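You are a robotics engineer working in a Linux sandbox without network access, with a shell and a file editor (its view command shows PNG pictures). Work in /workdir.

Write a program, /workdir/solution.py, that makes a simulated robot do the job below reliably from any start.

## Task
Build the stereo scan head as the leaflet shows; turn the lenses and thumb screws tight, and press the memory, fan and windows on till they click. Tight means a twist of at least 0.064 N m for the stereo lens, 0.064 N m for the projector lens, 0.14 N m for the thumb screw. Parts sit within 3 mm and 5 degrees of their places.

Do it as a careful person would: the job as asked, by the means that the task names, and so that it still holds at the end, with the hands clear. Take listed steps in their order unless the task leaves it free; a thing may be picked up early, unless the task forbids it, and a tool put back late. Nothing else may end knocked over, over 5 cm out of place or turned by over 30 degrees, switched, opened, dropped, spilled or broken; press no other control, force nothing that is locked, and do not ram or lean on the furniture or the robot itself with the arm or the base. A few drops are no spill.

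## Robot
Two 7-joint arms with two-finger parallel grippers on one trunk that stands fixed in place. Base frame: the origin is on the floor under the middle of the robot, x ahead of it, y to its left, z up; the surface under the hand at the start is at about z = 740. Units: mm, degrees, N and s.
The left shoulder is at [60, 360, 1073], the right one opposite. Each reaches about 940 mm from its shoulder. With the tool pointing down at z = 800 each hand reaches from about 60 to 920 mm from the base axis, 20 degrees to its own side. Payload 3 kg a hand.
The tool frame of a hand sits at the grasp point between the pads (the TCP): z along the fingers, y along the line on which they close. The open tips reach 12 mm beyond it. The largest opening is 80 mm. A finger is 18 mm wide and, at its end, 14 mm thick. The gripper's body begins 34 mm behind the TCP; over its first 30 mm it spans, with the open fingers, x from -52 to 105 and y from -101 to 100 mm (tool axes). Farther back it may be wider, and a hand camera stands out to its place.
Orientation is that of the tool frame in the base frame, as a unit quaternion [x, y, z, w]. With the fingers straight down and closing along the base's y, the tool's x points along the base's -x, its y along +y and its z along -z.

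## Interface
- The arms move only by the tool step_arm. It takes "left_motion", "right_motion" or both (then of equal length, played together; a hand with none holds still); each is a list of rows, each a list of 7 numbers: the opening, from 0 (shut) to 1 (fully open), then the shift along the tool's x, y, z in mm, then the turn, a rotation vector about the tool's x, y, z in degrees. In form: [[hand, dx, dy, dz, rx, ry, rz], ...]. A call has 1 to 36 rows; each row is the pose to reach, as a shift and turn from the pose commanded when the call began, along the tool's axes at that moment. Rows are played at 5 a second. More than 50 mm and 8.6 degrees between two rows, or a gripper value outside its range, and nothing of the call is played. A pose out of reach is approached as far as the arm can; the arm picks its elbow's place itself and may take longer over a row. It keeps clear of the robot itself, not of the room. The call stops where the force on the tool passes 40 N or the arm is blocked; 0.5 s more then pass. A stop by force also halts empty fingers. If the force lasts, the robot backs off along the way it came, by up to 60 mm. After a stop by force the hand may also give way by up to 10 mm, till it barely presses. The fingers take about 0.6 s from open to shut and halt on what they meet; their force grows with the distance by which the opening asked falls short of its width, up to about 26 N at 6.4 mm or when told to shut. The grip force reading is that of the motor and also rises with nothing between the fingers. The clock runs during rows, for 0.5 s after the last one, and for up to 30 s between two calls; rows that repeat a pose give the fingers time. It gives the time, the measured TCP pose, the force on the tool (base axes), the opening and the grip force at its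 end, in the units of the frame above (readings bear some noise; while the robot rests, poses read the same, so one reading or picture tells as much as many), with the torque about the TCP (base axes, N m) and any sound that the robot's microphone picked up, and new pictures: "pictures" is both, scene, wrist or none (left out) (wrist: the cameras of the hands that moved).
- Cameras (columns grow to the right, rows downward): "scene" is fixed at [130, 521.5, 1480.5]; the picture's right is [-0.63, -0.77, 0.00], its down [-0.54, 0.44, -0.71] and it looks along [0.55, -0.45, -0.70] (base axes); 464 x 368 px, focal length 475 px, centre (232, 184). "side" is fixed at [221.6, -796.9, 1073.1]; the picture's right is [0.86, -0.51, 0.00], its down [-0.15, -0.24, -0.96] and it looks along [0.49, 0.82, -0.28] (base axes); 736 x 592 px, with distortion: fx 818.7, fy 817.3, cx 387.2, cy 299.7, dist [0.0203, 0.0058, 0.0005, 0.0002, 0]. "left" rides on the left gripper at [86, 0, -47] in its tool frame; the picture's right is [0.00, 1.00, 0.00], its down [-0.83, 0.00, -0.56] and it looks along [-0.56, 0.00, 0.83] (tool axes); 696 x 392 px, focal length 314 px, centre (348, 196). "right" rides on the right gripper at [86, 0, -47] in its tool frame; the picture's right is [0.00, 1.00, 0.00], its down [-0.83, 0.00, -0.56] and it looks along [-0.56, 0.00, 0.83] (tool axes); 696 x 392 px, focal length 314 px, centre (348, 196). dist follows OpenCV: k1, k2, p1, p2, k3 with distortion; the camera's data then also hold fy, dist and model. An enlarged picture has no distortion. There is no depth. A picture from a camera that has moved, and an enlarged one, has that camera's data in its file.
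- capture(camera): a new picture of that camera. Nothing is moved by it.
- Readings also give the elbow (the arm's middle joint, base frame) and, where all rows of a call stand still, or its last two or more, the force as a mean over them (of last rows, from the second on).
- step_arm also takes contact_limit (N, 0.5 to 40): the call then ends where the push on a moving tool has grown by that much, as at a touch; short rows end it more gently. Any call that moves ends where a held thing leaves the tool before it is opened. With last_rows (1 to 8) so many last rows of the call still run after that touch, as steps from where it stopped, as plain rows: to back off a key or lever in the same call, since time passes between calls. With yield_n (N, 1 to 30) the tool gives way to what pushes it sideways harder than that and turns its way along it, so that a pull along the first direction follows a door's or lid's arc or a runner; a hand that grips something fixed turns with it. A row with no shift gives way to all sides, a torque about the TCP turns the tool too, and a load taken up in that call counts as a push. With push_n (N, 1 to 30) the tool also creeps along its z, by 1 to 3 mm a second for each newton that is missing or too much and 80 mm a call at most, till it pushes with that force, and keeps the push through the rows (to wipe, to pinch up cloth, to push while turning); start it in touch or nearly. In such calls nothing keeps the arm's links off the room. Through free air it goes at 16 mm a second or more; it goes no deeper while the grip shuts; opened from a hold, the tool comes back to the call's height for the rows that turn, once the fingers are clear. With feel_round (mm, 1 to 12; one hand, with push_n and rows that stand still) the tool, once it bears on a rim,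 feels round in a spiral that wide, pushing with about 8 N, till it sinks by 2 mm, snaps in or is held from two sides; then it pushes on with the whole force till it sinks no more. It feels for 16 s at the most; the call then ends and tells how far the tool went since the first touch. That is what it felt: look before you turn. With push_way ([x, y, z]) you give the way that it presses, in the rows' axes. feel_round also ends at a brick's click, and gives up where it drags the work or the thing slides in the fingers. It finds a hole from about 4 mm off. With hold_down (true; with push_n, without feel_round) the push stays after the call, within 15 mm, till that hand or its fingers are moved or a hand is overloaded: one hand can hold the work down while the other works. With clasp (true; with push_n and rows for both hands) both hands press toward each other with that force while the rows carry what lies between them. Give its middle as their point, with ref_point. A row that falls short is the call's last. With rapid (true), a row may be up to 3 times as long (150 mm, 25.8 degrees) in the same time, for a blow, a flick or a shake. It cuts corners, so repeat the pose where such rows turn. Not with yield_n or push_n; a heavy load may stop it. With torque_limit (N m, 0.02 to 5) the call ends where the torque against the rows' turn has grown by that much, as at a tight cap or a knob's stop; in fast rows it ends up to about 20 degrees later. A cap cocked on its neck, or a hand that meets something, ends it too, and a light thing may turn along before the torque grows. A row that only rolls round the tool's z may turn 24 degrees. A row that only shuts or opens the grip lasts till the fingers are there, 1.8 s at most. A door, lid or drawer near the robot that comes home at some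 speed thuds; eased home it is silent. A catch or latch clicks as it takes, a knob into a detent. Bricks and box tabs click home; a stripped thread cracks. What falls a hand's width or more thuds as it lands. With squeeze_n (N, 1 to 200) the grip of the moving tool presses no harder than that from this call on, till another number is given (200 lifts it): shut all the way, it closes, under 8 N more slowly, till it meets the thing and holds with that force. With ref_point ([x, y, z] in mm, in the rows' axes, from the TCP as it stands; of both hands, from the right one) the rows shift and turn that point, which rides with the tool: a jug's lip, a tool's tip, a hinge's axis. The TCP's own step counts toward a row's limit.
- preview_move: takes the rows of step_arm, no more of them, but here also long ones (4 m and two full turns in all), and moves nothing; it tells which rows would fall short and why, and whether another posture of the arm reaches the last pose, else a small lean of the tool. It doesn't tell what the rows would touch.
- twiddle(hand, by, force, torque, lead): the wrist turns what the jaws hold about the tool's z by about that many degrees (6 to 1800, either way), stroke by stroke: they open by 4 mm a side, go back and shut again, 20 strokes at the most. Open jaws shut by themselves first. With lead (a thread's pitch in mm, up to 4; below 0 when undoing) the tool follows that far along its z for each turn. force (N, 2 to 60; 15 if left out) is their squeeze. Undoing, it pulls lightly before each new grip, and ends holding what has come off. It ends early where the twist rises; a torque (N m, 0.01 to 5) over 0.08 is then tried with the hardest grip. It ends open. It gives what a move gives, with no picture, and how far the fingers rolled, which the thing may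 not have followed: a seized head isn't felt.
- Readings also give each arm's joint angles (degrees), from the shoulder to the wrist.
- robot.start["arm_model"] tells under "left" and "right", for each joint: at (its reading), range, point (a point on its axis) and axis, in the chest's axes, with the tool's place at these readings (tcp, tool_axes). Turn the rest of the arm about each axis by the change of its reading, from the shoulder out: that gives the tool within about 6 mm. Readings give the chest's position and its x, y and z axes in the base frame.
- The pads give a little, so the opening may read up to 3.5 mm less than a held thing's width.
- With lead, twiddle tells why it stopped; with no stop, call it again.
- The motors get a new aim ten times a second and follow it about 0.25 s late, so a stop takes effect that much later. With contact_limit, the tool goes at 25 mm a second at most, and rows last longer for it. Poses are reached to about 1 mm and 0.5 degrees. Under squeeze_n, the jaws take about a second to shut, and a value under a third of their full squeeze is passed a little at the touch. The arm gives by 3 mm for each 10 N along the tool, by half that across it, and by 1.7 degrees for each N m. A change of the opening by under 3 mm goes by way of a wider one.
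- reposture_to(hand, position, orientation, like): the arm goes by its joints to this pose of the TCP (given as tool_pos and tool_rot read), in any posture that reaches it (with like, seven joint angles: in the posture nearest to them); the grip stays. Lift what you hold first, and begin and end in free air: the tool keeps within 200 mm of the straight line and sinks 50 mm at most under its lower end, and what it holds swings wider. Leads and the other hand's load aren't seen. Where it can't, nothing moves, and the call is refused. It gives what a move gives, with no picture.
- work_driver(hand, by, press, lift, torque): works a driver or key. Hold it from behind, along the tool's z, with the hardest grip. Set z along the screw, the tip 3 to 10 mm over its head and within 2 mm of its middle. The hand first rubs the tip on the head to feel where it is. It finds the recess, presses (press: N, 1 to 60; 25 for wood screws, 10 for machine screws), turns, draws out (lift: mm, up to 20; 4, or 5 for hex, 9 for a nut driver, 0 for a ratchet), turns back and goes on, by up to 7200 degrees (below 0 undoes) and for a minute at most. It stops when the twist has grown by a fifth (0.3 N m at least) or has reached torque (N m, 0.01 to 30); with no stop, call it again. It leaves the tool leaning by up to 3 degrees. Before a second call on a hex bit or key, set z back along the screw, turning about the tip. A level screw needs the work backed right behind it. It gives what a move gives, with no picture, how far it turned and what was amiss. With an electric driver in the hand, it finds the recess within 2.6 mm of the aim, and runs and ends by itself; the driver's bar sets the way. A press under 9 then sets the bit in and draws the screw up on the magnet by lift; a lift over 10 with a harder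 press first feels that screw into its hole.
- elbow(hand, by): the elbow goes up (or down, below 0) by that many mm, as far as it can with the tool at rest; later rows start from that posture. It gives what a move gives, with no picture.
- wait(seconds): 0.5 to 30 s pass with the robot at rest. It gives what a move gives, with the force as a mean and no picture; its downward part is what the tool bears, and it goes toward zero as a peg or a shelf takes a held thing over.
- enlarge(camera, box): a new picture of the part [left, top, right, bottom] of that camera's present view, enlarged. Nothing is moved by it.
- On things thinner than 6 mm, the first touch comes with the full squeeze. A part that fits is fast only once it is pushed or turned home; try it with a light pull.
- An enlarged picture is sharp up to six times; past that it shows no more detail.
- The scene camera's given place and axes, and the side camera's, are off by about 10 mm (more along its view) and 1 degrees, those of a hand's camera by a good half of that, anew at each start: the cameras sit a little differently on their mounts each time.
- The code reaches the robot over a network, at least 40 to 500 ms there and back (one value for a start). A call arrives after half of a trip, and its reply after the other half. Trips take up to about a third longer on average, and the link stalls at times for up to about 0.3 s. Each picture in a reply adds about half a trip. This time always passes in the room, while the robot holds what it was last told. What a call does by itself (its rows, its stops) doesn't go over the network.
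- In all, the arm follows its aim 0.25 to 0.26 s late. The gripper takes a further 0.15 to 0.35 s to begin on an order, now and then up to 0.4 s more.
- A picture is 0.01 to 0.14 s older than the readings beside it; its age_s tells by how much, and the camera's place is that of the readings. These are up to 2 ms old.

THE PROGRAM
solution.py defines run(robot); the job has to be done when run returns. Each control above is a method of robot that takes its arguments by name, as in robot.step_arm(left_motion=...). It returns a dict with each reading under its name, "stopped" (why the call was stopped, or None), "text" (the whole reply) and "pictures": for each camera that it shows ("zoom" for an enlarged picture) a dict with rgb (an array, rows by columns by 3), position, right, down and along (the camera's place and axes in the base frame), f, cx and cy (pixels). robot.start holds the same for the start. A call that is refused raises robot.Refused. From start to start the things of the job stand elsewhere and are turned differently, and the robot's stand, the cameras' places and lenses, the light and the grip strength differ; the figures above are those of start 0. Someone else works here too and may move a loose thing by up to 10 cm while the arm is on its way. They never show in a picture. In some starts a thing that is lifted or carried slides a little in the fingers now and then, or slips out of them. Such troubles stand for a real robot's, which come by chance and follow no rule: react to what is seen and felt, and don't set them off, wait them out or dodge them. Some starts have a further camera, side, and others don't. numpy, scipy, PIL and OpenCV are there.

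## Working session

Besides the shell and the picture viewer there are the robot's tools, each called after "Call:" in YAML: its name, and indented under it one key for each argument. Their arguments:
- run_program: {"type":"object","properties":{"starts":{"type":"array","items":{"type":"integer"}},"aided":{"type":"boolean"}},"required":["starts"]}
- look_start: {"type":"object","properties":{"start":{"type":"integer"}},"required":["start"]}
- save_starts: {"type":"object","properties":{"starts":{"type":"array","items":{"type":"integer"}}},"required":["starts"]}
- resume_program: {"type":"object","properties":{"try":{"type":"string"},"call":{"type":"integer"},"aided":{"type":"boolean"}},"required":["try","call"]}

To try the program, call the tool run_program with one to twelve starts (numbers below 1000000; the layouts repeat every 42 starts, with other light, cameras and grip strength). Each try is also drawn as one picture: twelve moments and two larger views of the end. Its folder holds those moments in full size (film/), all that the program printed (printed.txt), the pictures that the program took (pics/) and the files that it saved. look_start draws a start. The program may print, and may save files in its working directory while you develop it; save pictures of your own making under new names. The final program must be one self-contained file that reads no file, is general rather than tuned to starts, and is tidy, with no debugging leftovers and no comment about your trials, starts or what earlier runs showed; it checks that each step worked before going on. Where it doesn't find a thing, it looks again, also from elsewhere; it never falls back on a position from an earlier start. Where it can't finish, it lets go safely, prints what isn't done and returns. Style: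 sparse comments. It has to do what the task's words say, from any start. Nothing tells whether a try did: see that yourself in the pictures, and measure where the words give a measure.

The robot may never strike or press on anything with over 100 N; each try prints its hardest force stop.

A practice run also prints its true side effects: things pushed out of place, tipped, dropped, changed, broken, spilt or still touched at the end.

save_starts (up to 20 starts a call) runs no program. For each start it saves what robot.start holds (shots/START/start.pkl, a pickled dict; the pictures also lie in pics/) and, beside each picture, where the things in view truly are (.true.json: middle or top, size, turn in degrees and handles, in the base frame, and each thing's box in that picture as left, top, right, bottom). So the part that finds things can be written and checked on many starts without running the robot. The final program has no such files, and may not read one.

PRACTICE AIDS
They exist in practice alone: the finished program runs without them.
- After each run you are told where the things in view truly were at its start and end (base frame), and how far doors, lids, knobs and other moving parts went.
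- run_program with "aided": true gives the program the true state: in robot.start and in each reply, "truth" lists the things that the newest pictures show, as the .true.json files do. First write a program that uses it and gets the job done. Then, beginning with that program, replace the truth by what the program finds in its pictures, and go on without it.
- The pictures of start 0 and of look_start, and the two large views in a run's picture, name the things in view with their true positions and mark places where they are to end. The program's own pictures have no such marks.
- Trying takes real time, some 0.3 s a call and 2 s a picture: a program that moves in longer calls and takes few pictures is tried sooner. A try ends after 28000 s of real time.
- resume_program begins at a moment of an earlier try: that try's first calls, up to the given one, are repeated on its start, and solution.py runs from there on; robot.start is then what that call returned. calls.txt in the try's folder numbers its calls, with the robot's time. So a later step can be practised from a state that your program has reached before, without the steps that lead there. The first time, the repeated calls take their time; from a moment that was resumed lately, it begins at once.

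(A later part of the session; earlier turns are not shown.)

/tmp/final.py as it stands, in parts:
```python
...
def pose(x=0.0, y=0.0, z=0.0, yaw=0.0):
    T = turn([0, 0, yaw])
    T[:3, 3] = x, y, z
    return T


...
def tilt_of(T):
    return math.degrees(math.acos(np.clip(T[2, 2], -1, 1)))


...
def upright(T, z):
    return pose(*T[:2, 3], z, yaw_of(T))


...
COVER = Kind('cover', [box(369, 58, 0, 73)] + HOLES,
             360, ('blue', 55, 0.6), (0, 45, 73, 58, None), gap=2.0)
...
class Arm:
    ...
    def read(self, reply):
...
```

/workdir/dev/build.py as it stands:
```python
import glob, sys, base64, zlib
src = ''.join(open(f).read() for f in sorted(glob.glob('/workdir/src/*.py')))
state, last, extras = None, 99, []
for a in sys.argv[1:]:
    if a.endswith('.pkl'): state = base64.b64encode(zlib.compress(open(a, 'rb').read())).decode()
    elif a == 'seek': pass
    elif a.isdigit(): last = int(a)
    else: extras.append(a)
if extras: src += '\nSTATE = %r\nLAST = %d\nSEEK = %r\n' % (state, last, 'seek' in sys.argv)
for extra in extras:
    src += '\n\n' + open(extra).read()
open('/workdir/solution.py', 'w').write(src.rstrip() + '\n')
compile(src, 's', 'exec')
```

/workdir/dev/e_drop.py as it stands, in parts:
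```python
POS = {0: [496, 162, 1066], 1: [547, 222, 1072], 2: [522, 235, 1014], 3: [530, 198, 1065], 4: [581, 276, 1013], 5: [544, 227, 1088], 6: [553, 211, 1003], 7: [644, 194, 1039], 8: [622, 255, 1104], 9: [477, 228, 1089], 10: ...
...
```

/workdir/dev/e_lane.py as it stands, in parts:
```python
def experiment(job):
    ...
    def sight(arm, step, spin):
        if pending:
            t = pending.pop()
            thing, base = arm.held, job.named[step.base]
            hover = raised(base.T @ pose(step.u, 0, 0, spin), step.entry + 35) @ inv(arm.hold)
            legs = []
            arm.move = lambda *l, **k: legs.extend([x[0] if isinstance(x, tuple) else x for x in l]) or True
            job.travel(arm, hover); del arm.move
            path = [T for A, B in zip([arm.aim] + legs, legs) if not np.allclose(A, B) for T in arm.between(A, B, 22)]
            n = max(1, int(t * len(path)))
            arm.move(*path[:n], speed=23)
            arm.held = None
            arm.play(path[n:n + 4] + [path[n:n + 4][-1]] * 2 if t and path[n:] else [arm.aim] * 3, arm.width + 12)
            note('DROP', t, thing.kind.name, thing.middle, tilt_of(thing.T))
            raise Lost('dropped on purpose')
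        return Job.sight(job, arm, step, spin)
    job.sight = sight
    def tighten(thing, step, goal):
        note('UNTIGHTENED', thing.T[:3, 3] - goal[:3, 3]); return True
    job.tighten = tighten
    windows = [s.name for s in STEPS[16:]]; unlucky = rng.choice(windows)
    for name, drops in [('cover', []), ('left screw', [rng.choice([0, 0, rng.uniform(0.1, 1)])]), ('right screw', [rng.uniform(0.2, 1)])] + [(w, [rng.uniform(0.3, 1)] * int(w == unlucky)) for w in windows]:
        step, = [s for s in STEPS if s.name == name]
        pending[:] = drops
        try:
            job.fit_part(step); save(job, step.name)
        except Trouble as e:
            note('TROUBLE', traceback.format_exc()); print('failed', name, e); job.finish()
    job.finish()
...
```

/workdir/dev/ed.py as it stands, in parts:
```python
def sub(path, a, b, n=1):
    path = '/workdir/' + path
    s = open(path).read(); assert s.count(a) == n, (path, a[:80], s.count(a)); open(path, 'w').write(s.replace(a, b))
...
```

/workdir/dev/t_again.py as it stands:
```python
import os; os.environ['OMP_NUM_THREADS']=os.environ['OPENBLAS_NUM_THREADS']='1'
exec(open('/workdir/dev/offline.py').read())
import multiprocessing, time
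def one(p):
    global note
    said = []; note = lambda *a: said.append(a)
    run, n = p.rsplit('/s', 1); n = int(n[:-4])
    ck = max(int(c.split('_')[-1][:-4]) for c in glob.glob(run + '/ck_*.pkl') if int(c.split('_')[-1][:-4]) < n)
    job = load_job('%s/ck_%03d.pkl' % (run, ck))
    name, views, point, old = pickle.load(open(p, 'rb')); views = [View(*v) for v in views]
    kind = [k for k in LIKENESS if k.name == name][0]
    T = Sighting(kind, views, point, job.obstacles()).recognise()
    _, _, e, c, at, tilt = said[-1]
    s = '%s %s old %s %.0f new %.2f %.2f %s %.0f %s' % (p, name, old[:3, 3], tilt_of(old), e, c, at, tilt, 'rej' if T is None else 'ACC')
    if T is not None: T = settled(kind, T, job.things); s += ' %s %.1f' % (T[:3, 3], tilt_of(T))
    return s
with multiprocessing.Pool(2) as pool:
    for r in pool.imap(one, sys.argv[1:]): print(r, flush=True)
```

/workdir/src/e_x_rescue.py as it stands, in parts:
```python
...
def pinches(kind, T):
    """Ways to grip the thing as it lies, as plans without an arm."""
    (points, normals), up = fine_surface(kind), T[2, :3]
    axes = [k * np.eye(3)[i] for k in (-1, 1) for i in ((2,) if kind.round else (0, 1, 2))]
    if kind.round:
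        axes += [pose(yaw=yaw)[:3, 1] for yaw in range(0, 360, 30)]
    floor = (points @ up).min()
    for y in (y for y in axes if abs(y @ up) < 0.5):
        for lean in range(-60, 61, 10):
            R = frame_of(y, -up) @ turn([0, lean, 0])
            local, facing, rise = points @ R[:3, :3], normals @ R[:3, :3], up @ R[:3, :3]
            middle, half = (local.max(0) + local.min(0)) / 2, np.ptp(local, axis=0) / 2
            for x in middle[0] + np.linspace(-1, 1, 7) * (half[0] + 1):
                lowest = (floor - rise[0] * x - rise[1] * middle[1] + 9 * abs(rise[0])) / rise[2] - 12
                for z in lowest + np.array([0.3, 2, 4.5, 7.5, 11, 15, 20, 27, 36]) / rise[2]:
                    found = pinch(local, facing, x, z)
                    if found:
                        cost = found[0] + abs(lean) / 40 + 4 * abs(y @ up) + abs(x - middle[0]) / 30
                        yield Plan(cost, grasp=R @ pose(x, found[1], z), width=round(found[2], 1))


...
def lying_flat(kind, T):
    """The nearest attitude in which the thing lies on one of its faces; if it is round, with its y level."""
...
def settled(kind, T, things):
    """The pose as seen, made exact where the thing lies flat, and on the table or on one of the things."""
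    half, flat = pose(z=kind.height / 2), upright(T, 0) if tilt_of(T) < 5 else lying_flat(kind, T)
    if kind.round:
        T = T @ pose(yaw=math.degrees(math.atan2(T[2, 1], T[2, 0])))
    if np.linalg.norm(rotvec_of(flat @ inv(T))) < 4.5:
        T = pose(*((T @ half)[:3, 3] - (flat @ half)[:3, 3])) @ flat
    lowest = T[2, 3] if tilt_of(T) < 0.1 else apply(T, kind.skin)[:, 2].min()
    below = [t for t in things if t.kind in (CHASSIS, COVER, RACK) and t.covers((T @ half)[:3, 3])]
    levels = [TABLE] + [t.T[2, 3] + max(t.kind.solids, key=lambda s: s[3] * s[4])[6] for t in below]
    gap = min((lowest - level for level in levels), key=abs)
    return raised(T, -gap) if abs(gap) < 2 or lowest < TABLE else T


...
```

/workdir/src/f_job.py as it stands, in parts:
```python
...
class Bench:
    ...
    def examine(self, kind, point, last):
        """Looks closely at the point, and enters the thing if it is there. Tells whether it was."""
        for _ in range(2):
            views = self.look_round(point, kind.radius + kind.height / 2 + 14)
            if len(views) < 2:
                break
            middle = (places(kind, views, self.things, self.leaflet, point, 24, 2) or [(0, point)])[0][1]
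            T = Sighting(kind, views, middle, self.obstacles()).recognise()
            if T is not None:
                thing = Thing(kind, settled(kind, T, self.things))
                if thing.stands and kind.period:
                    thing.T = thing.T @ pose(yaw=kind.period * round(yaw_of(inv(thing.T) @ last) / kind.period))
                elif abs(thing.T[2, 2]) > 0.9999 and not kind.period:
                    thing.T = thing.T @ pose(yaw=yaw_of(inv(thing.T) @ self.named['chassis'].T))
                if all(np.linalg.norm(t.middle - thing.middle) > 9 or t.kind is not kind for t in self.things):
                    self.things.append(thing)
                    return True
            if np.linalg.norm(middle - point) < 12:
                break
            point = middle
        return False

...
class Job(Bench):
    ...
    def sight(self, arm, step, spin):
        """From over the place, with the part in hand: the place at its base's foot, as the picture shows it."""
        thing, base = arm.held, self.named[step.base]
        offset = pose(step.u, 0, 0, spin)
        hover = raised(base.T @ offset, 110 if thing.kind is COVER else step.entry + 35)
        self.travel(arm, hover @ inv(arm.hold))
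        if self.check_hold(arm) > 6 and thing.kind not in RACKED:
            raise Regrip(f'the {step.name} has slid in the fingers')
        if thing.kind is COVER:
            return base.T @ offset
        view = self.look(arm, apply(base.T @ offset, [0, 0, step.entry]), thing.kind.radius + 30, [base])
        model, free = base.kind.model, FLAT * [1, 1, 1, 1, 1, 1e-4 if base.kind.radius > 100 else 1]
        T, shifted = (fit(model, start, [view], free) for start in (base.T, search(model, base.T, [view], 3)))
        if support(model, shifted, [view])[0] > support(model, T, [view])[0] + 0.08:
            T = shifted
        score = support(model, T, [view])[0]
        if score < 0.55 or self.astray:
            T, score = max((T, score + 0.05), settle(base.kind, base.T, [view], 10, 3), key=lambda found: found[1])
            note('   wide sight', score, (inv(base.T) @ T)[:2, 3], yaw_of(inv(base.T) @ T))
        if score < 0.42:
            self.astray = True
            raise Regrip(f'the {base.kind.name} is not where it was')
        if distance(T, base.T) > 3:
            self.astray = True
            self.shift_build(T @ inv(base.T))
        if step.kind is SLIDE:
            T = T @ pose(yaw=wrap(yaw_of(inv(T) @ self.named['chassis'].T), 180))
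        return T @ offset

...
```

```bash
cd /workdir; for s in 84 85 87 88 89; do echo == $s; sed -n '/^right screw/,$p' runs/039_start$s/log.txt | grep -E "^DROP|^LOST|^REGRIP|sighting|picture s|screw /|rack|still there|UNTIGHT|handover" | sed 's/  */ /g' | cut -c1-130 | grep -v -B1 xxxx | awk '/sighting/{l=$0; next} /picture/{print l, $2, $3; next} {print}' | head -22; done; sed -n '/^left screw/,/^right screw/p' runs/039_start8[78]/log.txt | grep -E "^DROP|sighting|screw /"| cut -c1-130
```

```text
== 84
right screw / thumb screw final left 6.65 [ 2.43 -1.4 31.42] (array([11.87, -9.17, 0. ]), 52.30638634590449) 7 21.20 None
DROP 0.69 thumb screw [609.33 -26.81 814.77] 4.03
LOST dropped on purpose
 sighting thumb screw 0.69 0.96 [ 573.09 -106.29 764.21] 179.13 s200 accepted
right screw / thumb screw handover left 5.63 [ 0. 4.04 -3.98] (array([1.29, 9.92, 0. ]), -7.398695079176224) 7 3.90 None
 still there 0.87 0.08
 sighting thumb screw 0.71 0.96 [599.33 12.49 930.48] 93.53 s214 accepted
UNTIGHTENED [ 0.09 -0.8 0. ]
DROP 0.56 red window [586.42 59.63 810.2 ] 0.16
LOST dropped on purpose
 sighting red window 0.92 1.00 [588.16 28.41 739.93] 0.33 s316 accepted
== 85
right screw / thumb screw final left 5.16 [-1.52 -0.88 30.88] (array([-9.38, -3.47, 0. ]), -69.68129615035825) 7 21.20 None
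DROP 0.81 thumb screw [ 622.83 -129.07 813.1 ] 0.26
LOST dropped on purpose
 sighting thumb screw 0.69 0.92 [ 640.92 -169.2 764.87] 178.54 s192 accepted
right screw / thumb screw handover left 5.95 [-0. -4.16 -4.95] (array([ 1.01, -19.97, 0. ]), 2.886174514154174) 7 3.90 None
 still there 0.90 0.41
 sighting thumb screw 0.66 0.95 [599.83 12.92 892.34] 80.51 s208 accepted
UNTIGHTENED [-0.24 0.55 0. ]
LOST the white window is not where it was
 sighting white window 0.85 1.00 [734.85 387.94 740.55] 0.10 s260 accepted
DROP 0.72 white window [614.32 41.5 822.2 ] 0.11
LOST dropped on purpose
 sighting white window 0.91 1.00 [613.36 12.07 740.38] 0.04 s282 accepted
LOST the green window has left the fingers
 sighting green window 0.90 0.98 [616.59 -29.9 740.16] 0.38 s328 accepted
== 87
right screw / thumb screw final left 5.26 [-1.52 -0.88 30.88] (array([-8.85, -4.65, 0. ]), -62.259460655752754) 7 21.20 None
DROP 0.77 thumb screw [ 632.37 -109.36 823. ] 0.10
LOST dropped on purpose
 sighting thumb screw 0.72 0.94 [ 570.75 -167.01 764.47] 176.75 s144 accepted
right screw / thumb screw handover left 4.97 [ 2.02 -3.5 -3.98] (array([-5.28, -8.49, 0. ]), -31.857276443908656) 7 4.00 None
 still there 0.82 0.70
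 sighting thumb screw 0.70 0.96 [600.43 12.13 896.7 ] 91.10 s158 accepted
UNTIGHTENED [-0.26 0.18 0. ]
DROP 0.53 red window [611.72 202.12 821. ] 0.26
LOST dropped on purpose
 sighting red window 0.80 0.99 [624.27 171.33 739.95] 0.10 s206 accepted
== 88
right screw / thumb screw final left 4.31 [-0. -0.81 30.24] (array([-3.01, -3.99, 0. ]), -37.02271609560523) 7 21.20 None
DROP 0.63 thumb screw [566.77 33.21 821.7 ] 0.35
LOST dropped on purpose
 sighting thumb screw 0.65 0.95 [551.27 -29.72 750.76] 90.70 s167 accepted
right screw / thumb screw handover right 11.50 [17.78 7.06 19.8 ] (array([ 0.5 , -9.99, 0. ]), 2.884571849292563) 7 9.20 None
 still there 0.81 0.29
 sighting thumb screw 0.79 0.93 [593.53 -8.51 923.62] 57.65 s182 accepted
UNTIGHTENED [0.32 0.29 0. ]
DROP 0.62 green window [568.56 22.6 820.7 ] 0.25
LOST dropped on purpose
 sighting green window 0.86 0.98 [567.87 -12.52 739.84] 0.19 s272 accepted
== 89
right screw / thumb screw final left 6.07 [-2.71 -0.73 31.42] (array([-10.21, -10.98, 0. ]), -42.92073003814446) 7 21.20 None
DROP 0.82 thumb screw [ 635.36 -159.68 812.81] 0.26
LOST dropped on purpose
 sighting thumb screw 0.64 0.93 [ 627.13 -199.76 750.63] 92.17 s261 accepted
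right screw / thumb screw handover left 11.63 [18.75 2.71 19.8 ] (array([ -0.17, -20. , 0. ]), 179.5142337340397) 7 9.20 None
 still there 0.13 0.49
LOST the thumb screw is not where it was
 rack 0.60 [870.44 253.09 740. ] -58.12 [870.22 253.49 740. ] -57.92
 sighting thumb screw 0.69 0.95 [ 641.4 -322.07 750.06] 87.75 s286 accepted
right screw / thumb screw handover right 9.75 [ 7.28 -0. 0.79] (array([-6.11, 7.92, 0. ]), 37.642355557145954) 7 4.00 None
 still there 0.83 0.71
 sighting thumb screw 0.72 0.99 [594.43 -12.64 890.16] 58.69 s301 accepted
UNTIGHTENED [1.3 0.08 0. ]
DROP 0.65 red window [614.53 -11.85 810.4 ] 0.27
LOST dropped on purpose
 sighting red window 0.82 0.99 [605.15 -33.15 739.91] 0.49 s405 accepted
left screw / thumb screw final left 3.11 [-0.  -0.  29.5] (array([ 0., -0.,  0.]), -47.259460325705966) 7 21.20 None
DROP 0.49 thumb screw [642.92 269.56 803.9 ] 0.11
   sighting thumb screw 0.22 0.73 [565.73 336.72 768.22] 150.92
   sighting thumb screw 0.20 0.76 [568.63 338.51 770.8 ] 149.89
   sighting thumb screw 0.63 0.92 [641.86 252.7  741.07] 2.97
left screw / thumb screw final left 1.72 [ 0.41  0.   27.73] (array([-0.,  0.,  0.]), -57.835048978133884) 7 21.20 None
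right screw / thumb screw final left 5.26 [-1.52 -0.88 30.88] (array([-8.85, -4.65,  0.  ]), -62.259460655752754) 7 21.20 None
left screw / thumb screw final left 3.70 [-0.   0.  29.5] (array([-0., -0.,  0.]), -127.02271619109968) 7 21.20 None
DROP 0.00 thumb screw [840.79 296.83 803.8 ] 0.00
   sighting thumb screw 0.49 0.94 [847.46 294.97 748.87] 16.08
   sighting thumb screw 0.58 0.97 [846.37 295.82 748.76] 14.14
left screw / thumb screw final left 5.49 [ 0.34  0.19 29.48] (array([ -2.  , -12.03,   0.  ]), 25.86849102745118) 7 21.20 None
right screw / thumb screw final left 4.31 [-0.   -0.81 30.24] (array([-3.01, -3.99,  0.  ]), -37.02271609560523) 7 21.20 None
```

```bash
cd /workdir; python3 - <<'E'
exec(open('dev/ed.py').read())
sub('src/e_x_rescue.py', """    half, flat = pose(z=kind.height / 2), upright(T, 0) if tilt_of(T) < 5 else lying_flat(kind, T)
    if kind.round:
        T = T @ pose(yaw=math.degrees(math.atan2(T[2, 1], T[2, 0])))
""", """    if kind.round:
        T = T @ pose(yaw=math.degrees(math.atan2(T[2, 1], T[2, 0])))
    half, flat = pose(z=kind.height / 2), upright(T, 0) if tilt_of(T) < 5 else lying_flat(kind, T)
""")
sub('src/f_job.py', "if all(np.linalg.norm(t.middle - thing.middle) > 9 or t.kind is not kind for t in self.things):", "if all(np.linalg.norm(t.middle - thing.middle) > 1.2 * kind.radius for t in self.things if t.kind is kind):")
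E
grep -n "1.2 \* kind.radius" src/f_job.py | awk '{print length($0)}'
python3 - <<'E'
exec(open('/workdir/dev/ed.py').read())
sub('/workdir/src/f_job.py', """                if all(np.linalg.norm(t.middle - thing.middle) > 1.2 * kind.radius for t in self.things if t.kind is kind):
""", """                known = [t.middle for t in self.things if t.kind is kind]
                if all(np.linalg.norm(thing.middle - other) > 1.2 * kind.radius for other in known):
""")
s = open('/workdir/dev/e_lane.py').read()
head = open('/workdir/dev/e_drop.py').read().split('\n')[0] + '''
ORDERS = [['board*', 'heat sink*', 'memory0', 'fan*'], ['board', 'heat sink', 'memory*', 'fan*', 'left camera*', 'left lens*'], ['projector*', 'slide*', 'projector lens*'],
          ['projector', 'right camera', 'right lens*', 'cartridge*', 'texture camera*'], ['cover*', 'left screw*', 'right screw*', 'white window*', 'green window*']]
'''
a, b = s.index("    windows = "), s.index("        step, = ")
s = head + s[:a] + """    n = min(POS, key=lambda k: np.linalg.norm(np.array(POS[k]) - start['left_tool_pos'])); print('order', n % 5)
    for name, drops in [(x.rstrip('*0'), [0] if x[-1] == '0' else [min(1, rng.uniform(0.8, 1.1))] if x[-1] == '*' else []) for x in ORDERS[n % 5]]:
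""" + s[b:]
s = s.replace("step.entry + 35)", "110 if thing.kind is COVER else step.entry + 35)").replace("        pending[:] = drops\n", "        pending[:] = drops\n        if step.base not in job.named: continue\n")
open('/workdir/dev/e_near.py', 'w').write(s)
E
python3 dev/final.py /tmp/sol.py; python3 dev/t_again.py runs/039_start84/s092.pkl runs/039_start86/s219.pkl; python3 dev/build.py dev/x_run.py dev/e_near.py; grep -m2 "#1 " runs/039_start8[4-9]/log.txt | cut -c1-150; head -3 runs/039_start85/calls.txt
```

```text
127
line 1763
2267 lines
runs/039_start84/s092.pkl thumb screw old [888.2  365.55 742.87] 23 new 0.62 0.94 [883.99 359.04 745.63] 1 ACC [883.85 359.17 745.62] 0.0
runs/039_start86/s219.pkl thumb screw old [860.51 287.81 749.4 ] 19 new 0.55 0.91 [852.93 289.88 746.18] 3 ACC [852.92 289.17 746.16] 0.0
runs/039_start84/log.txt:   #1 step_arm l 8  t=2 j=4,-19,-13,144,-5,54,-6 p=[ 480.2  430.4 1030.4] F=[ 0.2 -0.6 -0.3] M=0.010 g=0 w=80.2 
runs/039_start85/log.txt:   #1 step_arm l 7  t=2 j=-1,-18,-9,144,-3,54,-7 p=[ 480.6  430.5 1030. ] F=[-0.7  0.5 -0.1] M=-0.010 g=0 w=79.8 
runs/039_start86/log.txt:   #1 step_arm l 8  t=2 j=-1,-18,-9,145,-3,54,-7 p=[ 479.9  432.4 1029.8] F=[ 0.1  0.2 -0.1] M=-0.020 g=0 w=79.8 
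runs/039_start87/log.txt:   #1 step_arm l 7  t=2 j=-4,-18,-6,145,-2,54,-8 p=[ 479.8  430.5 1030.9] F=[ 0.   0.6 -1. ] M=-0.010 g=0 w=79.8 
runs/039_start88/log.txt:   #1 step_arm l 8  t=2 j=3,-19,-13,145,-5,54,-6 p=[ 478.5  430.5 1031.3] F=[0.  0.1 0.4] M=0.030 g=0 w=80.1 
runs/039_start89/log.txt:   #1 step_arm l 8  t=2 j=1,-18,-10,144,-4,54,-6 p=[ 481.8  428.2 1030. ] F=[ 0.2 -0.4 -0.2] M=0.010 g=0 w=79.9 
1 2.0 s step_arm
2 3.8 s step_arm
3 5.9 s step_armTraceback (most recent call last):
  File "<stdin>", line 2, in <module>
  File "<string>", line 3, in sub
FileNotFoundError: [Errno 2] No such file or directory: '/workdir//workdir/src/f_job.py'
Traceback (most recent call last):
  File "/workdir/dev/build.py", line 11, in <module>
    src += '\n\n' + open(extra).read()
                    ~~~~^^^^^^^
FileNotFoundError: [Errno 2] No such file or directory: 'dev/e_near.py'
```

```bash
cd /workdir; python3 - <<'E'
exec(open('/workdir/dev/ed.py').read())
sub('src/f_job.py', """                if all(np.linalg.norm(t.middle - thing.middle) > 1.2 * kind.radius for t in self.things if t.kind is kind):
""", """                known = [t.middle for t in self.things if t.kind is kind]
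                if all(np.linalg.norm(thing.middle - other) > 1.2 * kind.radius for other in known):
""")
s = open('/workdir/dev/e_lane.py').read()
head = open('/workdir/dev/e_drop.py').read().split('\n')[0] + '''
ORDERS = [['board*', 'heat sink*', 'memory0', 'fan*'], ['board', 'heat sink', 'memory*', 'fan*', 'left camera*', 'left lens*'], ['projector*', 'slide*', 'projector lens*'],
          ['projector', 'right camera', 'right lens*', 'cartridge*', 'texture camera*'], ['cover*', 'left screw*', 'right screw*', 'white window*', 'green window*']]
'''
a, b = s.index("    windows = "), s.index("        step, = ")
s = head + s[:a] + """    n = min(POS, key=lambda k: np.linalg.norm(np.array(POS[k]) - start['left_tool_pos'])); print('order', n % 5)
    for name, drops in [(x.rstrip('*0'), [0] if x[-1] == '0' else [min(1, rng.uniform(0.8, 1.1))] if x[-1] == '*' else []) for x in ORDERS[n % 5]]:
""" + s[b:]
s = s.replace("step.entry + 35)", "110 if thing.kind is COVER else step.entry + 35)").replace("        pending[:] = drops\n", "        pending[:] = drops\n        if step.base not in job.named: continue\n")
open('/workdir/dev/e_near.py', 'w').write(s)
E
python3 dev/final.py /tmp/sol.py; python3 dev/build.py dev/x_run.py dev/e_near.py
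```

```text
2268 lines
```

Call:
run_program:
  starts: [90,91,92,93,94,95,96,97,98,99]

```text
start 90: the program ran to its end; ended at 901 s after 325 calls; force stops 4, the hardest at 51 N; side effects: sc camera0 on the floor; sc lens0 on the floor; sc dryer on the floor; picture: runs/040_start90/film.png
truly, at the start (base frame, mm): scanner chassis middle [662.0, -6.0, 782.0], turned -92.0 degrees; processor board middle [792.0, 172.0, 746.0], turned -110.0 degrees; copper heat sink middle [582.0, 212.0, 750.0], turned -111.0 degrees; camera module middle [522.0, -227.0, 756.0], turned -96.0 degrees; camera module middle [569.0, -280.0, 756.0], turned -68.0 degrees; pattern projector middle [556.0, -388.0, 755.0], turned -66.0 degrees; stripe slide middle [694.0, -411.0, 748.0], turned -87.0 degrees; texture camera middle [600.0, -329.0, 768.0], turned -112.0 degrees; drying cartridge middle [690.0, -305.0, 755.0], turned -98.0 degrees; scanner cover middle [836.0, -84.0, 776.0], turned -105.0 degrees; cooling fan middle [562.0, 276.0, 746.0], turned -82.0 degrees; memory module middle [838.0, 293.0, 770.0], turned -76.0 degrees; stereo lens middle [656.0, -244.0, 757.0], turned -74.0 degrees; stereo lens middle [679.0, -346.0, 757.0], turned -88.0 degrees; projector lens middle [707.0, -246.0, 757.0], turned -96.0 degrees; thumb screw middle [820.0, 367.0, 758.0], turned -76.0 degrees
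truly, at the end (base frame, mm): scanner chassis middle [662.0, -6.0, 782.0], turned -92.0 degrees; processor board middle [792.0, 172.0, 746.0], turned -110.0 degrees; copper heat sink middle [582.0, 212.0, 750.0], turned -111.0 degrees; camera module middle [718.0, 255.0, 15.0], turned 82.0 degrees; camera module middle [569.0, -280.0, 756.0], turned -68.0 degrees; pattern projector middle [661.0, -24.0, 771.0], turned -92.0 degrees; stripe slide middle [694.0, -411.0, 748.0], turned -87.0 degrees; texture camera middle [659.0, -64.0, 784.0], turned 89.0 degrees; drying cartridge middle [180.0, -399.0, 8.0], turned 88.0 degrees; scanner cover middle [837.0, -84.0, 776.0], turned -105.0 degrees; cooling fan middle [562.0, 276.0, 746.0], turned -82.0 degrees; memory module middle [838.0, 293.0, 770.0], turned -76.0 degrees; stereo lens middle [687.0, 259.0, 15.0], turned 82.0 degrees; stereo lens middle [679.0, -346.0, 757.0], turned -88.0 degrees; projector lens middle [707.0, -246.0, 757.0], turned -96.0 degrees; thumb screw middle [820.0, 367.0, 758.0], turned -76.0 degrees
order 3
Looking again, because dropped on purpose.
Looking again, because the stereo lens is not where it was.
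failed right lens the stereo lens is nowhere to be seen
Looking again, because dropped on purpose.
failed cartridge the way is blocked
Looking again, because dropped on purpose.

start 91: the program ran to its end; ended at 760 s after 302 calls; force stops 0; side effects: none; picture: runs/040_start91/film.png
truly, at the start (base frame, mm): scanner chassis middle [668.0, -10.0, 782.0], turned -80.0 degrees; processor board middle [724.0, 240.0, 746.0], turned -92.0 degrees; copper heat sink middle [520.0, 247.0, 750.0], turned -96.0 degrees; camera module middle [557.0, -244.0, 756.0], turned -64.0 degrees; camera module middle [570.0, -310.0, 756.0], turned -56.0 degrees; pattern projector middle [619.0, -425.0, 755.0], turned -55.0 degrees; stripe slide middle [769.0, -293.0, 748.0], turned -56.0 degrees; texture camera middle [725.0, -315.0, 768.0], turned -97.0 degrees; drying cartridge middle [709.0, -430.0, 755.0], turned -102.0 degrees; scanner cover middle [812.0, -57.0, 776.0], turned -84.0 degrees; cooling fan middle [597.0, 234.0, 746.0], turned -102.0 degrees; memory module middle [861.0, 171.0, 770.0], turned -86.0 degrees; stereo lens middle [650.0, -243.0, 757.0], turned -103.0 degrees; stereo lens middle [647.0, -298.0, 757.0], turned -63.0 degrees; projector lens middle [729.0, -249.0, 757.0], turned -84.0 degrees; thumb screw middle [856.0, 246.0, 758.0], turned -86.0 degrees
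truly, at the end (base frame, mm): scanner chassis middle [668.0, -10.0, 782.0], turned -80.0 degrees; processor board middle [724.0, 240.0, 746.0], turned -92.0 degrees; copper heat sink middle [520.0, 247.0, 750.0], turned -96.0 degrees; camera module middle [557.0, -244.0, 756.0], turned -64.0 degrees; camera module middle [570.0, -310.0, 756.0], turned -56.0 degrees; pattern projector middle [671.0, -28.0, 771.0], turned -81.0 degrees; stripe slide middle [671.0, -28.0, 787.0], turned -79.0 degrees; texture camera middle [725.0, -315.0, 768.0], turned -97.0 degrees; drying cartridge middle [709.0, -430.0, 755.0], turned -102.0 degrees; scanner cover middle [812.0, -57.0, 776.0], turned -84.0 degrees; cooling fan middle [597.0, 234.0, 746.0], turned -102.0 degrees; memory module middle [861.0, 171.0, 770.0], turned -86.0 degrees; stereo lens middle [650.0, -243.0, 757.0], turned -103.0 degrees; stereo lens middle [647.0, -298.0, 757.0], turned -63.0 degrees; projector lens middle [655.0, 64.0, 773.0], turned 82.0 degrees; thumb screw middle [856.0, 246.0, 758.0], turned -86.0 degrees
order 2
Looking again, because the pattern projector has left the fingers.
Looking again, because dropped on purpose.
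Looking again, because dropped on purpose.
Looking again, because dropped on purpose.
failed projector lens the projector lens is nowhere to be seen

start 92: the program ran to its end; ended at 614 s after 283 calls; force stops 0; side effects: none; picture: runs/040_start92/film.png
truly, at the start (base frame, mm): scanner chassis middle [674.0, 17.0, 782.0], turned -105.0 degrees; processor board middle [689.0, 299.0, 746.0], turned -108.0 degrees; copper heat sink middle [548.0, 235.0, 750.0], turned -116.0 degrees; camera module middle [689.0, -211.0, 756.0], turned -95.0 degrees; camera module middle [584.0, -315.0, 756.0], turned -94.0 degrees; pattern projector middle [603.0, -419.0, 755.0], turned -106.0 degrees; stripe slide middle [670.0, -424.0, 748.0], turned -106.0 degrees; texture camera middle [785.0, -288.0, 768.0], turned -106.0 degrees; drying cartridge middle [800.0, -366.0, 755.0], turned -100.0 degrees; scanner cover middle [860.0, 42.0, 776.0], turned -83.0 degrees; cooling fan middle [525.0, 337.0, 746.0], turned -84.0 degrees; memory module middle [871.0, 282.0, 770.0], turned -69.0 degrees; stereo lens middle [666.0, -265.0, 757.0], turned -109.0 degrees; stereo lens middle [669.0, -345.0, 757.0], turned -100.0 degrees; projector lens middle [750.0, -219.0, 757.0], turned -108.0 degrees; thumb screw middle [844.0, 353.0, 758.0], turned -69.0 degrees
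truly, at the end (base frame, mm): scanner chassis middle [674.0, 17.0, 782.0], turned -105.0 degrees; processor board middle [691.0, 77.0, 771.0], turned -105.0 degrees; copper heat sink middle [695.0, 89.0, 779.0], turned -105.0 degrees; camera module middle [708.0, 138.0, 772.0], turned -105.0 degrees; camera module middle [584.0, -315.0, 756.0], turned -94.0 degrees; pattern projector middle [603.0, -419.0, 755.0], turned -106.0 degrees; stripe slide middle [670.0, -424.0, 748.0], turned -106.0 degrees; texture camera middle [785.0, -288.0, 768.0], turned -106.0 degrees; drying cartridge middle [800.0, -366.0, 755.0], turned -100.0 degrees; scanner cover middle [860.0, 42.0, 776.0], turned -83.0 degrees; cooling fan middle [695.0, 89.0, 791.0], turned 76.0 degrees; memory module middle [685.0, 55.0, 778.0], turned -106.0 degrees; stereo lens middle [708.0, 138.0, 803.0], turned -79.0 degrees; stereo lens middle [669.0, -345.0, 757.0], turned -100.0 degrees; projector lens middle [750.0, -219.0, 757.0], turned -108.0 degrees; thumb screw middle [844.0, 353.0, 758.0], turned -69.0 degrees
order 1
Looking again, because dropped on purpose.
Looking again, because dropped on purpose.
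Looking again, because dropped on purpose.
Looking again, because dropped on purpose.

start 93: the program ran to its end; ended at 708 s after 298 calls; force stops 0; side effects: none; picture: runs/040_start93/film.png
truly, at the start (base frame, mm): scanner chassis middle [702.0, 18.0, 782.0], turned -86.0 degrees; processor board middle [667.0, 292.0, 746.0], turned -98.0 degrees; copper heat sink middle [565.0, 162.0, 750.0], turned -98.0 degrees; camera module middle [545.0, -190.0, 756.0], turned -127.0 degrees; camera module middle [574.0, -278.0, 756.0], turned -83.0 degrees; pattern projector middle [608.0, -421.0, 755.0], turned -68.0 degrees; stripe slide middle [532.0, -393.0, 748.0], turned -125.0 degrees; texture camera middle [820.0, -291.0, 768.0], turned -65.0 degrees; drying cartridge middle [708.0, -344.0, 755.0], turned -106.0 degrees; scanner cover middle [814.0, -18.0, 776.0], turned -89.0 degrees; cooling fan middle [518.0, 230.0, 746.0], turned -94.0 degrees; memory module middle [880.0, 268.0, 770.0], turned -111.0 degrees; stereo lens middle [585.0, -109.0, 757.0], turned -104.0 degrees; stereo lens middle [649.0, -238.0, 757.0], turned -89.0 degrees; projector lens middle [720.0, -246.0, 757.0], turned -103.0 degrees; thumb screw middle [907.0, 339.0, 758.0], turned -111.0 degrees
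truly, at the end (base frame, mm): scanner chassis middle [702.0, 18.0, 782.0], turned -86.0 degrees; processor board middle [698.0, 80.0, 771.0], turned -86.0 degrees; copper heat sink middle [697.0, 94.0, 779.0], turned -86.0 degrees; camera module middle [694.0, 143.0, 772.0], turned -86.0 degrees; camera module middle [574.0, -278.0, 756.0], turned -83.0 degrees; pattern projector middle [608.0, -421.0, 755.0], turned -68.0 degrees; stripe slide middle [532.0, -393.0, 748.0], turned -125.0 degrees; texture camera middle [820.0, -291.0, 768.0], turned -65.0 degrees; drying cartridge middle [708.0, -344.0, 755.0], turned -106.0 degrees; scanner cover middle [814.0, -18.0, 776.0], turned -89.0 degrees; cooling fan middle [697.0, 94.0, 791.0], turned -87.0 degrees; memory module middle [699.0, 58.0, 778.0], turned -86.0 degrees; stereo lens middle [694.0, 143.0, 803.0], turned -161.0 degrees; stereo lens middle [649.0, -238.0, 757.0], turned -89.0 degrees; projector lens middle [720.0, -246.0, 757.0], turned -103.0 degrees; thumb screw middle [907.0, 339.0, 758.0], turned -111.0 degrees
order 1
Looking again, because dropped on purpose.
Looking again, because dropped on purpose.
Looking again, because dropped on purpose.
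Looking again, because dropped on purpose.

start 94: the program ran to its end; ended at 555 s after 237 calls; force stops 0; side effects: none; picture: runs/040_start94/film.png
truly, at the start (base frame, mm): scanner chassis middle [665.0, 30.0, 782.0], turned -88.0 degrees; processor board middle [665.0, 310.0, 746.0], turned -59.0 degrees; copper heat sink middle [545.0, 211.0, 750.0], turned -90.0 degrees; camera module middle [662.0, -265.0, 756.0], turned -115.0 degrees; camera module middle [688.0, -329.0, 756.0], turned -92.0 degrees; pattern projector middle [555.0, -390.0, 755.0], turned -118.0 degrees; stripe slide middle [536.0, -314.0, 748.0], turned -96.0 degrees; texture camera middle [737.0, -338.0, 768.0], turned -101.0 degrees; drying cartridge middle [755.0, -424.0, 755.0], turned -67.0 degrees; scanner cover middle [808.0, 15.0, 776.0], turned -73.0 degrees; cooling fan middle [561.0, 285.0, 746.0], turned -107.0 degrees; memory module middle [830.0, 288.0, 770.0], turned -86.0 degrees; stereo lens middle [559.0, -188.0, 757.0], turned -92.0 degrees; stereo lens middle [793.0, -284.0, 757.0], turned -100.0 degrees; projector lens middle [715.0, -262.0, 757.0], turned -99.0 degrees; thumb screw middle [825.0, 364.0, 758.0], turned -86.0 degrees
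truly, at the end (base frame, mm): scanner chassis middle [665.0, 30.0, 782.0], turned -88.0 degrees; processor board middle [665.0, 310.0, 746.0], turned -59.0 degrees; copper heat sink middle [545.0, 211.0, 750.0], turned -90.0 degrees; camera module middle [662.0, -265.0, 756.0], turned -115.0 degrees; camera module middle [688.0, -329.0, 756.0], turned -92.0 degrees; pattern projector middle [555.0, -390.0, 755.0], turned -118.0 degrees; stripe slide middle [536.0, -314.0, 748.0], turned -96.0 degrees; texture camera middle [737.0, -338.0, 768.0], turned -101.0 degrees; drying cartridge middle [755.0, -424.0, 755.0], turned -67.0 degrees; scanner cover middle [665.0, 30.0, 792.0], turned -88.0 degrees; cooling fan middle [561.0, 285.0, 746.0], turned -107.0 degrees; memory module middle [831.0, 288.0, 770.0], turned -86.0 degrees; stereo lens middle [559.0, -188.0, 757.0], turned -92.0 degrees; stereo lens middle [793.0, -284.0, 757.0], turned -100.0 degrees; projector lens middle [715.0, -262.0, 757.0], turned -99.0 degrees; thumb screw middle [659.0, 199.0, 834.0], turned -103.0 degrees
order 4
Looking again, because dropped on purpose.
Looking again, because dropped on purpose.
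Looking again, because dropped on purpose.
Looking again, because dropped on purpose.
Looking again, because dropped on purpose.

start 95: the program ran to its end; ended at 561 s after 258 calls; force stops 0; side effects: none; picture: runs/040_start95/film.png
truly, at the start (base frame, mm): scanner chassis middle [685.0, -19.0, 782.0], turned -102.0 degrees; processor board middle [738.0, 244.0, 746.0], turned -90.0 degrees; copper heat sink middle [614.0, 229.0, 750.0], turned -107.0 degrees; camera module middle [550.0, -112.0, 756.0], turned -65.0 degrees; camera module middle [539.0, -303.0, 756.0], turned -75.0 degrees; pattern projector middle [594.0, -375.0, 755.0], turned -98.0 degrees; stripe slide middle [584.0, -312.0, 748.0], turned -53.0 degrees; texture camera middle [603.0, -248.0, 768.0], turned -102.0 degrees; drying cartridge middle [808.0, -380.0, 755.0], turned -72.0 degrees; scanner cover middle [848.0, -25.0, 776.0], turned -96.0 degrees; cooling fan middle [595.0, 338.0, 746.0], turned -87.0 degrees; memory module middle [826.0, 307.0, 770.0], turned -105.0 degrees; stereo lens middle [538.0, -177.0, 757.0], turned -123.0 degrees; stereo lens middle [682.0, -280.0, 757.0], turned -116.0 degrees; projector lens middle [760.0, -265.0, 757.0], turned -96.0 degrees; thumb screw middle [845.0, 380.0, 758.0], turned -105.0 degrees
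truly, at the end (base frame, mm): scanner chassis middle [685.0, -19.0, 782.0], turned -102.0 degrees; processor board middle [697.0, 42.0, 771.0], turned -102.0 degrees; copper heat sink middle [700.0, 54.0, 779.0], turned -102.0 degrees; camera module middle [550.0, -112.0, 756.0], turned -65.0 degrees; camera module middle [539.0, -303.0, 756.0], turned -75.0 degrees; pattern projector middle [594.0, -375.0, 755.0], turned -98.0 degrees; stripe slide middle [584.0, -312.0, 748.0], turned -53.0 degrees; texture camera middle [603.0, -248.0, 768.0], turned -102.0 degrees; drying cartridge middle [808.0, -380.0, 755.0], turned -72.0 degrees; scanner cover middle [848.0, -25.0, 776.0], turned -96.0 degrees; cooling fan middle [700.0, 54.0, 791.0], turned -103.0 degrees; memory module middle [693.0, 20.0, 778.0], turned -102.0 degrees; stereo lens middle [538.0, -177.0, 757.0], turned -123.0 degrees; stereo lens middle [682.0, -280.0, 757.0], turned -116.0 degrees; projector lens middle [760.0, -265.0, 757.0], turned -96.0 degrees; thumb screw middle [845.0, 381.0, 758.0], turned -104.0 degrees
order 0
Looking again, because dropped on purpose.
Looking again, because dropped on purpose.
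Looking again, because dropped on purpose.
Looking again, because the fan has left the fingers.

start 96: the program ran to its end; ended at 597 s after 257 calls; force stops 0; side effects: none; picture: runs/040_start96/film.png
truly, at the start (base frame, mm): scanner chassis middle [674.0, -14.0, 782.0], turned -76.0 degrees; processor board middle [692.0, 285.0, 746.0], turned -80.0 degrees; copper heat sink middle [547.0, 145.0, 750.0], turned -69.0 degrees; camera module middle [524.0, -184.0, 756.0], turned -100.0 degrees; camera module middle [534.0, -285.0, 756.0], turned -70.0 degrees; pattern projector middle [588.0, -423.0, 755.0], turned -116.0 degrees; stripe slide middle [543.0, -342.0, 748.0], turned -56.0 degrees; texture camera middle [591.0, -247.0, 768.0], turned -53.0 degrees; drying cartridge middle [833.0, -303.0, 755.0], turned -112.0 degrees; scanner cover middle [833.0, 8.0, 776.0], turned -93.0 degrees; cooling fan middle [531.0, 218.0, 746.0], turned -71.0 degrees; memory module middle [817.0, 254.0, 770.0], turned -102.0 degrees; stereo lens middle [640.0, -264.0, 757.0], turned -82.0 degrees; stereo lens middle [671.0, -318.0, 757.0], turned -81.0 degrees; projector lens middle [732.0, -266.0, 757.0], turned -107.0 degrees; thumb screw middle [833.0, 329.0, 758.0], turned -102.0 degrees
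truly, at the end (base frame, mm): scanner chassis middle [674.0, -13.0, 782.0], turned -76.0 degrees; processor board middle [659.0, 47.0, 771.0], turned -76.0 degrees; copper heat sink middle [656.0, 60.0, 779.0], turned -76.0 degrees; camera module middle [524.0, -184.0, 756.0], turned -100.0 degrees; camera module middle [534.0, -285.0, 756.0], turned -70.0 degrees; pattern projector middle [588.0, -423.0, 755.0], turned -116.0 degrees; stripe slide middle [543.0, -342.0, 748.0], turned -56.0 degrees; texture camera middle [591.0, -247.0, 768.0], turned -53.0 degrees; drying cartridge middle [833.0, -303.0, 755.0], turned -112.0 degrees; scanner cover middle [833.0, 8.0, 776.0], turned -93.0 degrees; cooling fan middle [656.0, 60.0, 791.0], turned 104.0 degrees; memory module middle [664.0, 26.0, 779.0], turned 104.0 degrees; stereo lens middle [640.0, -264.0, 757.0], turned -82.0 degrees; stereo lens middle [671.0, -318.0, 757.0], turned -81.0 degrees; projector lens middle [732.0, -266.0, 757.0], turned -107.0 degrees; thumb screw middle [833.0, 329.0, 758.0], turned -102.0 degrees
order 0
Looking again, because dropped on purpose.
Looking again, because dropped on purpose.
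Looking again, because dropped on purpose.
Looking again, because dropped on purpose.
Looking again, because the fan is not where it was.

start 97: the program ran to its end; ended at 976 s after 390 calls; force stops 0; side effects: sc screw1 on the floor; picture: runs/040_start97/film.png
truly, at the start (base frame, mm): scanner chassis middle [660.0, 19.0, 782.0], turned -91.0 degrees; processor board middle [684.0, 294.0, 746.0], turned -105.0 degrees; copper heat sink middle [615.0, 260.0, 750.0], turned -115.0 degrees; camera module middle [515.0, -251.0, 756.0], turned -96.0 degrees; camera module middle [585.0, -324.0, 756.0], turned -66.0 degrees; pattern projector middle [573.0, -400.0, 755.0], turned -108.0 degrees; stripe slide middle [697.0, -385.0, 748.0], turned -122.0 degrees; texture camera middle [846.0, -282.0, 768.0], turned -118.0 degrees; drying cartridge middle [603.0, -267.0, 755.0], turned -122.0 degrees; scanner cover middle [833.0, -29.0, 776.0], turned -78.0 degrees; cooling fan middle [548.0, 243.0, 746.0], turned -97.0 degrees; memory module middle [871.0, 281.0, 770.0], turned -64.0 degrees; stereo lens middle [585.0, -153.0, 757.0], turned -100.0 degrees; stereo lens middle [694.0, -248.0, 757.0], turned -90.0 degrees; projector lens middle [749.0, -256.0, 757.0], turned -91.0 degrees; thumb screw middle [837.0, 350.0, 758.0], turned -64.0 degrees
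truly, at the end (base frame, mm): scanner chassis middle [660.0, 19.0, 782.0], turned -91.0 degrees; processor board middle [684.0, 294.0, 746.0], turned -105.0 degrees; copper heat sink middle [615.0, 260.0, 750.0], turned -115.0 degrees; camera module middle [515.0, -251.0, 756.0], turned -96.0 degrees; camera module middle [585.0, -324.0, 756.0], turned -66.0 degrees; pattern projector middle [573.0, -400.0, 755.0], turned -108.0 degrees; stripe slide middle [697.0, -385.0, 748.0], turned -122.0 degrees; texture camera middle [846.0, -282.0, 768.0], turned -118.0 degrees; drying cartridge middle [603.0, -267.0, 755.0], turned -122.0 degrees; scanner cover middle [660.0, 19.0, 792.0], turned -91.0 degrees; cooling fan middle [548.0, 243.0, 746.0], turned -97.0 degrees; memory module middle [871.0, 281.0, 770.0], turned -64.0 degrees; stereo lens middle [585.0, -153.0, 757.0], turned -100.0 degrees; stereo lens middle [694.0, -248.0, 757.0], turned -90.0 degrees; projector lens middle [749.0, -256.0, 757.0], turned -91.0 degrees; thumb screw middle [662.0, 189.0, 834.0], turned 106.0 degrees
order 4
Looking again, because dropped on purpose.
Looking again, because dropped on purpose.
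Looking again, because the thumb screw has left the fingers.
Looking again, because the thumb screw has left the fingers.
failed right screw the thumb screw is nowhere to be seen
Looking again, because dropped on purpose.
Looking again, because the green window is not where it was.
Looking again, because dropped on purpose.

start 98: the program ran to its end; ended at 679 s after 278 calls; force stops 0; side effects: none; picture: runs/040_start98/film.png
truly, at the start (base frame, mm): scanner chassis middle [709.0, -21.0, 782.0], turned -89.0 degrees; processor board middle [582.0, 135.0, 746.0], turned -51.0 degrees; copper heat sink middle [603.0, 253.0, 750.0], turned -109.0 degrees; camera module middle [584.0, -207.0, 756.0], turned -90.0 degrees; camera module middle [674.0, -326.0, 756.0], turned -91.0 degrees; pattern projector middle [625.0, -397.0, 755.0], turned -97.0 degrees; stripe slide middle [570.0, -386.0, 748.0], turned -106.0 degrees; texture camera middle [819.0, -259.0, 768.0], turned -108.0 degrees; drying cartridge middle [739.0, -372.0, 755.0], turned -115.0 degrees; scanner cover middle [863.0, -10.0, 776.0], turned -94.0 degrees; cooling fan middle [571.0, 308.0, 746.0], turned -108.0 degrees; memory module middle [849.0, 276.0, 770.0], turned -65.0 degrees; stereo lens middle [525.0, -148.0, 757.0], turned -117.0 degrees; stereo lens middle [725.0, -252.0, 757.0], turned -92.0 degrees; projector lens middle [617.0, -126.0, 757.0], turned -98.0 degrees; thumb screw middle [818.0, 345.0, 758.0], turned -65.0 degrees
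truly, at the end (base frame, mm): scanner chassis middle [797.0, -126.0, 782.0], turned -92.0 degrees; processor board middle [582.0, 135.0, 746.0], turned -51.0 degrees; copper heat sink middle [603.0, 253.0, 750.0], turned -109.0 degrees; camera module middle [584.0, -207.0, 756.0], turned -90.0 degrees; camera module middle [674.0, -326.0, 756.0], turned -91.0 degrees; pattern projector middle [625.0, -397.0, 755.0], turned -97.0 degrees; stripe slide middle [570.0, -386.0, 748.0], turned -106.0 degrees; texture camera middle [856.0, -261.0, 768.0], turned -83.0 degrees; drying cartridge middle [739.0, -372.0, 755.0], turned -115.0 degrees; scanner cover middle [812.0, -15.0, 799.0], turned -92.0 degrees; cooling fan middle [571.0, 308.0, 746.0], turned -108.0 degrees; memory module middle [849.0, 276.0, 770.0], turned -65.0 degrees; stereo lens middle [525.0, -148.0, 757.0], turned -117.0 degrees; stereo lens middle [725.0, -269.0, 755.0], turned -90.0 degrees; projector lens middle [617.0, -126.0, 757.0], turned -98.0 degrees; thumb screw middle [818.0, 345.0, 758.0], turned -65.0 degrees
order 4
Looking again, because dropped on purpose.
Looking again, because the cover is not where it was.
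failed cover there is no way to grip the cover

start 99: the program ran to its end; ended at 633 s after 260 calls; force stops 2, the hardest at 40 N; side effects: none; picture: runs/040_start99/film.png
truly, at the start (base frame, mm): scanner chassis middle [708.0, -12.0, 782.0], turned -86.0 degrees; processor board middle [682.0, 278.0, 746.0], turned -111.0 degrees; copper heat sink middle [558.0, 230.0, 750.0], turned -74.0 degrees; camera module middle [576.0, -226.0, 756.0], turned -115.0 degrees; camera module middle [552.0, -333.0, 756.0], turned -81.0 degrees; pattern projector middle [570.0, -412.0, 755.0], turned -61.0 degrees; stripe slide middle [598.0, -342.0, 748.0], turned -91.0 degrees; texture camera middle [712.0, -328.0, 768.0], turned -127.0 degrees; drying cartridge middle [772.0, -302.0, 755.0], turned -89.0 degrees; scanner cover middle [859.0, -30.0, 776.0], turned -84.0 degrees; cooling fan middle [609.0, 289.0, 746.0], turned -71.0 degrees; memory module middle [811.0, 246.0, 770.0], turned -89.0 degrees; stereo lens middle [616.0, -138.0, 757.0], turned -77.0 degrees; stereo lens middle [650.0, -335.0, 757.0], turned -78.0 degrees; projector lens middle [710.0, -249.0, 757.0], turned -70.0 degrees; thumb screw middle [809.0, 322.0, 758.0], turned -89.0 degrees
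truly, at the end (base frame, mm): scanner chassis middle [707.0, -11.0, 782.0], turned -86.0 degrees; processor board middle [703.0, 50.0, 771.0], turned -86.0 degrees; copper heat sink middle [702.0, 63.0, 779.0], turned -86.0 degrees; camera module middle [699.0, 113.0, 772.0], turned -86.0 degrees; camera module middle [552.0, -333.0, 756.0], turned -81.0 degrees; pattern projector middle [570.0, -412.0, 755.0], turned -61.0 degrees; stripe slide middle [598.0, -342.0, 748.0], turned -91.0 degrees; texture camera middle [712.0, -328.0, 768.0], turned -127.0 degrees; drying cartridge middle [772.0, -302.0, 755.0], turned -89.0 degrees; scanner cover middle [859.0, -30.0, 776.0], turned -84.0 degrees; cooling fan middle [701.0, 66.0, 794.0], turned -85.0 degrees; memory module middle [518.0, -4.0, 742.0], turned 0.0 degrees; stereo lens middle [699.0, 113.0, 803.0], turned -73.0 degrees; stereo lens middle [650.0, -335.0, 757.0], turned -78.0 degrees; projector lens middle [710.0, -249.0, 757.0], turned -70.0 degrees; thumb screw middle [809.0, 322.0, 758.0], turned -89.0 degrees
order 1
Looking again, because dropped on purpose.
Gripping anew, because the memory module has slid in the fingers.
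failed memory the way is blocked
Looking again, because dropped on purpose.
failed fan there is no way to grip the fan
Looking again, because dropped on purpose.
Looking again, because dropped on purpose.
```

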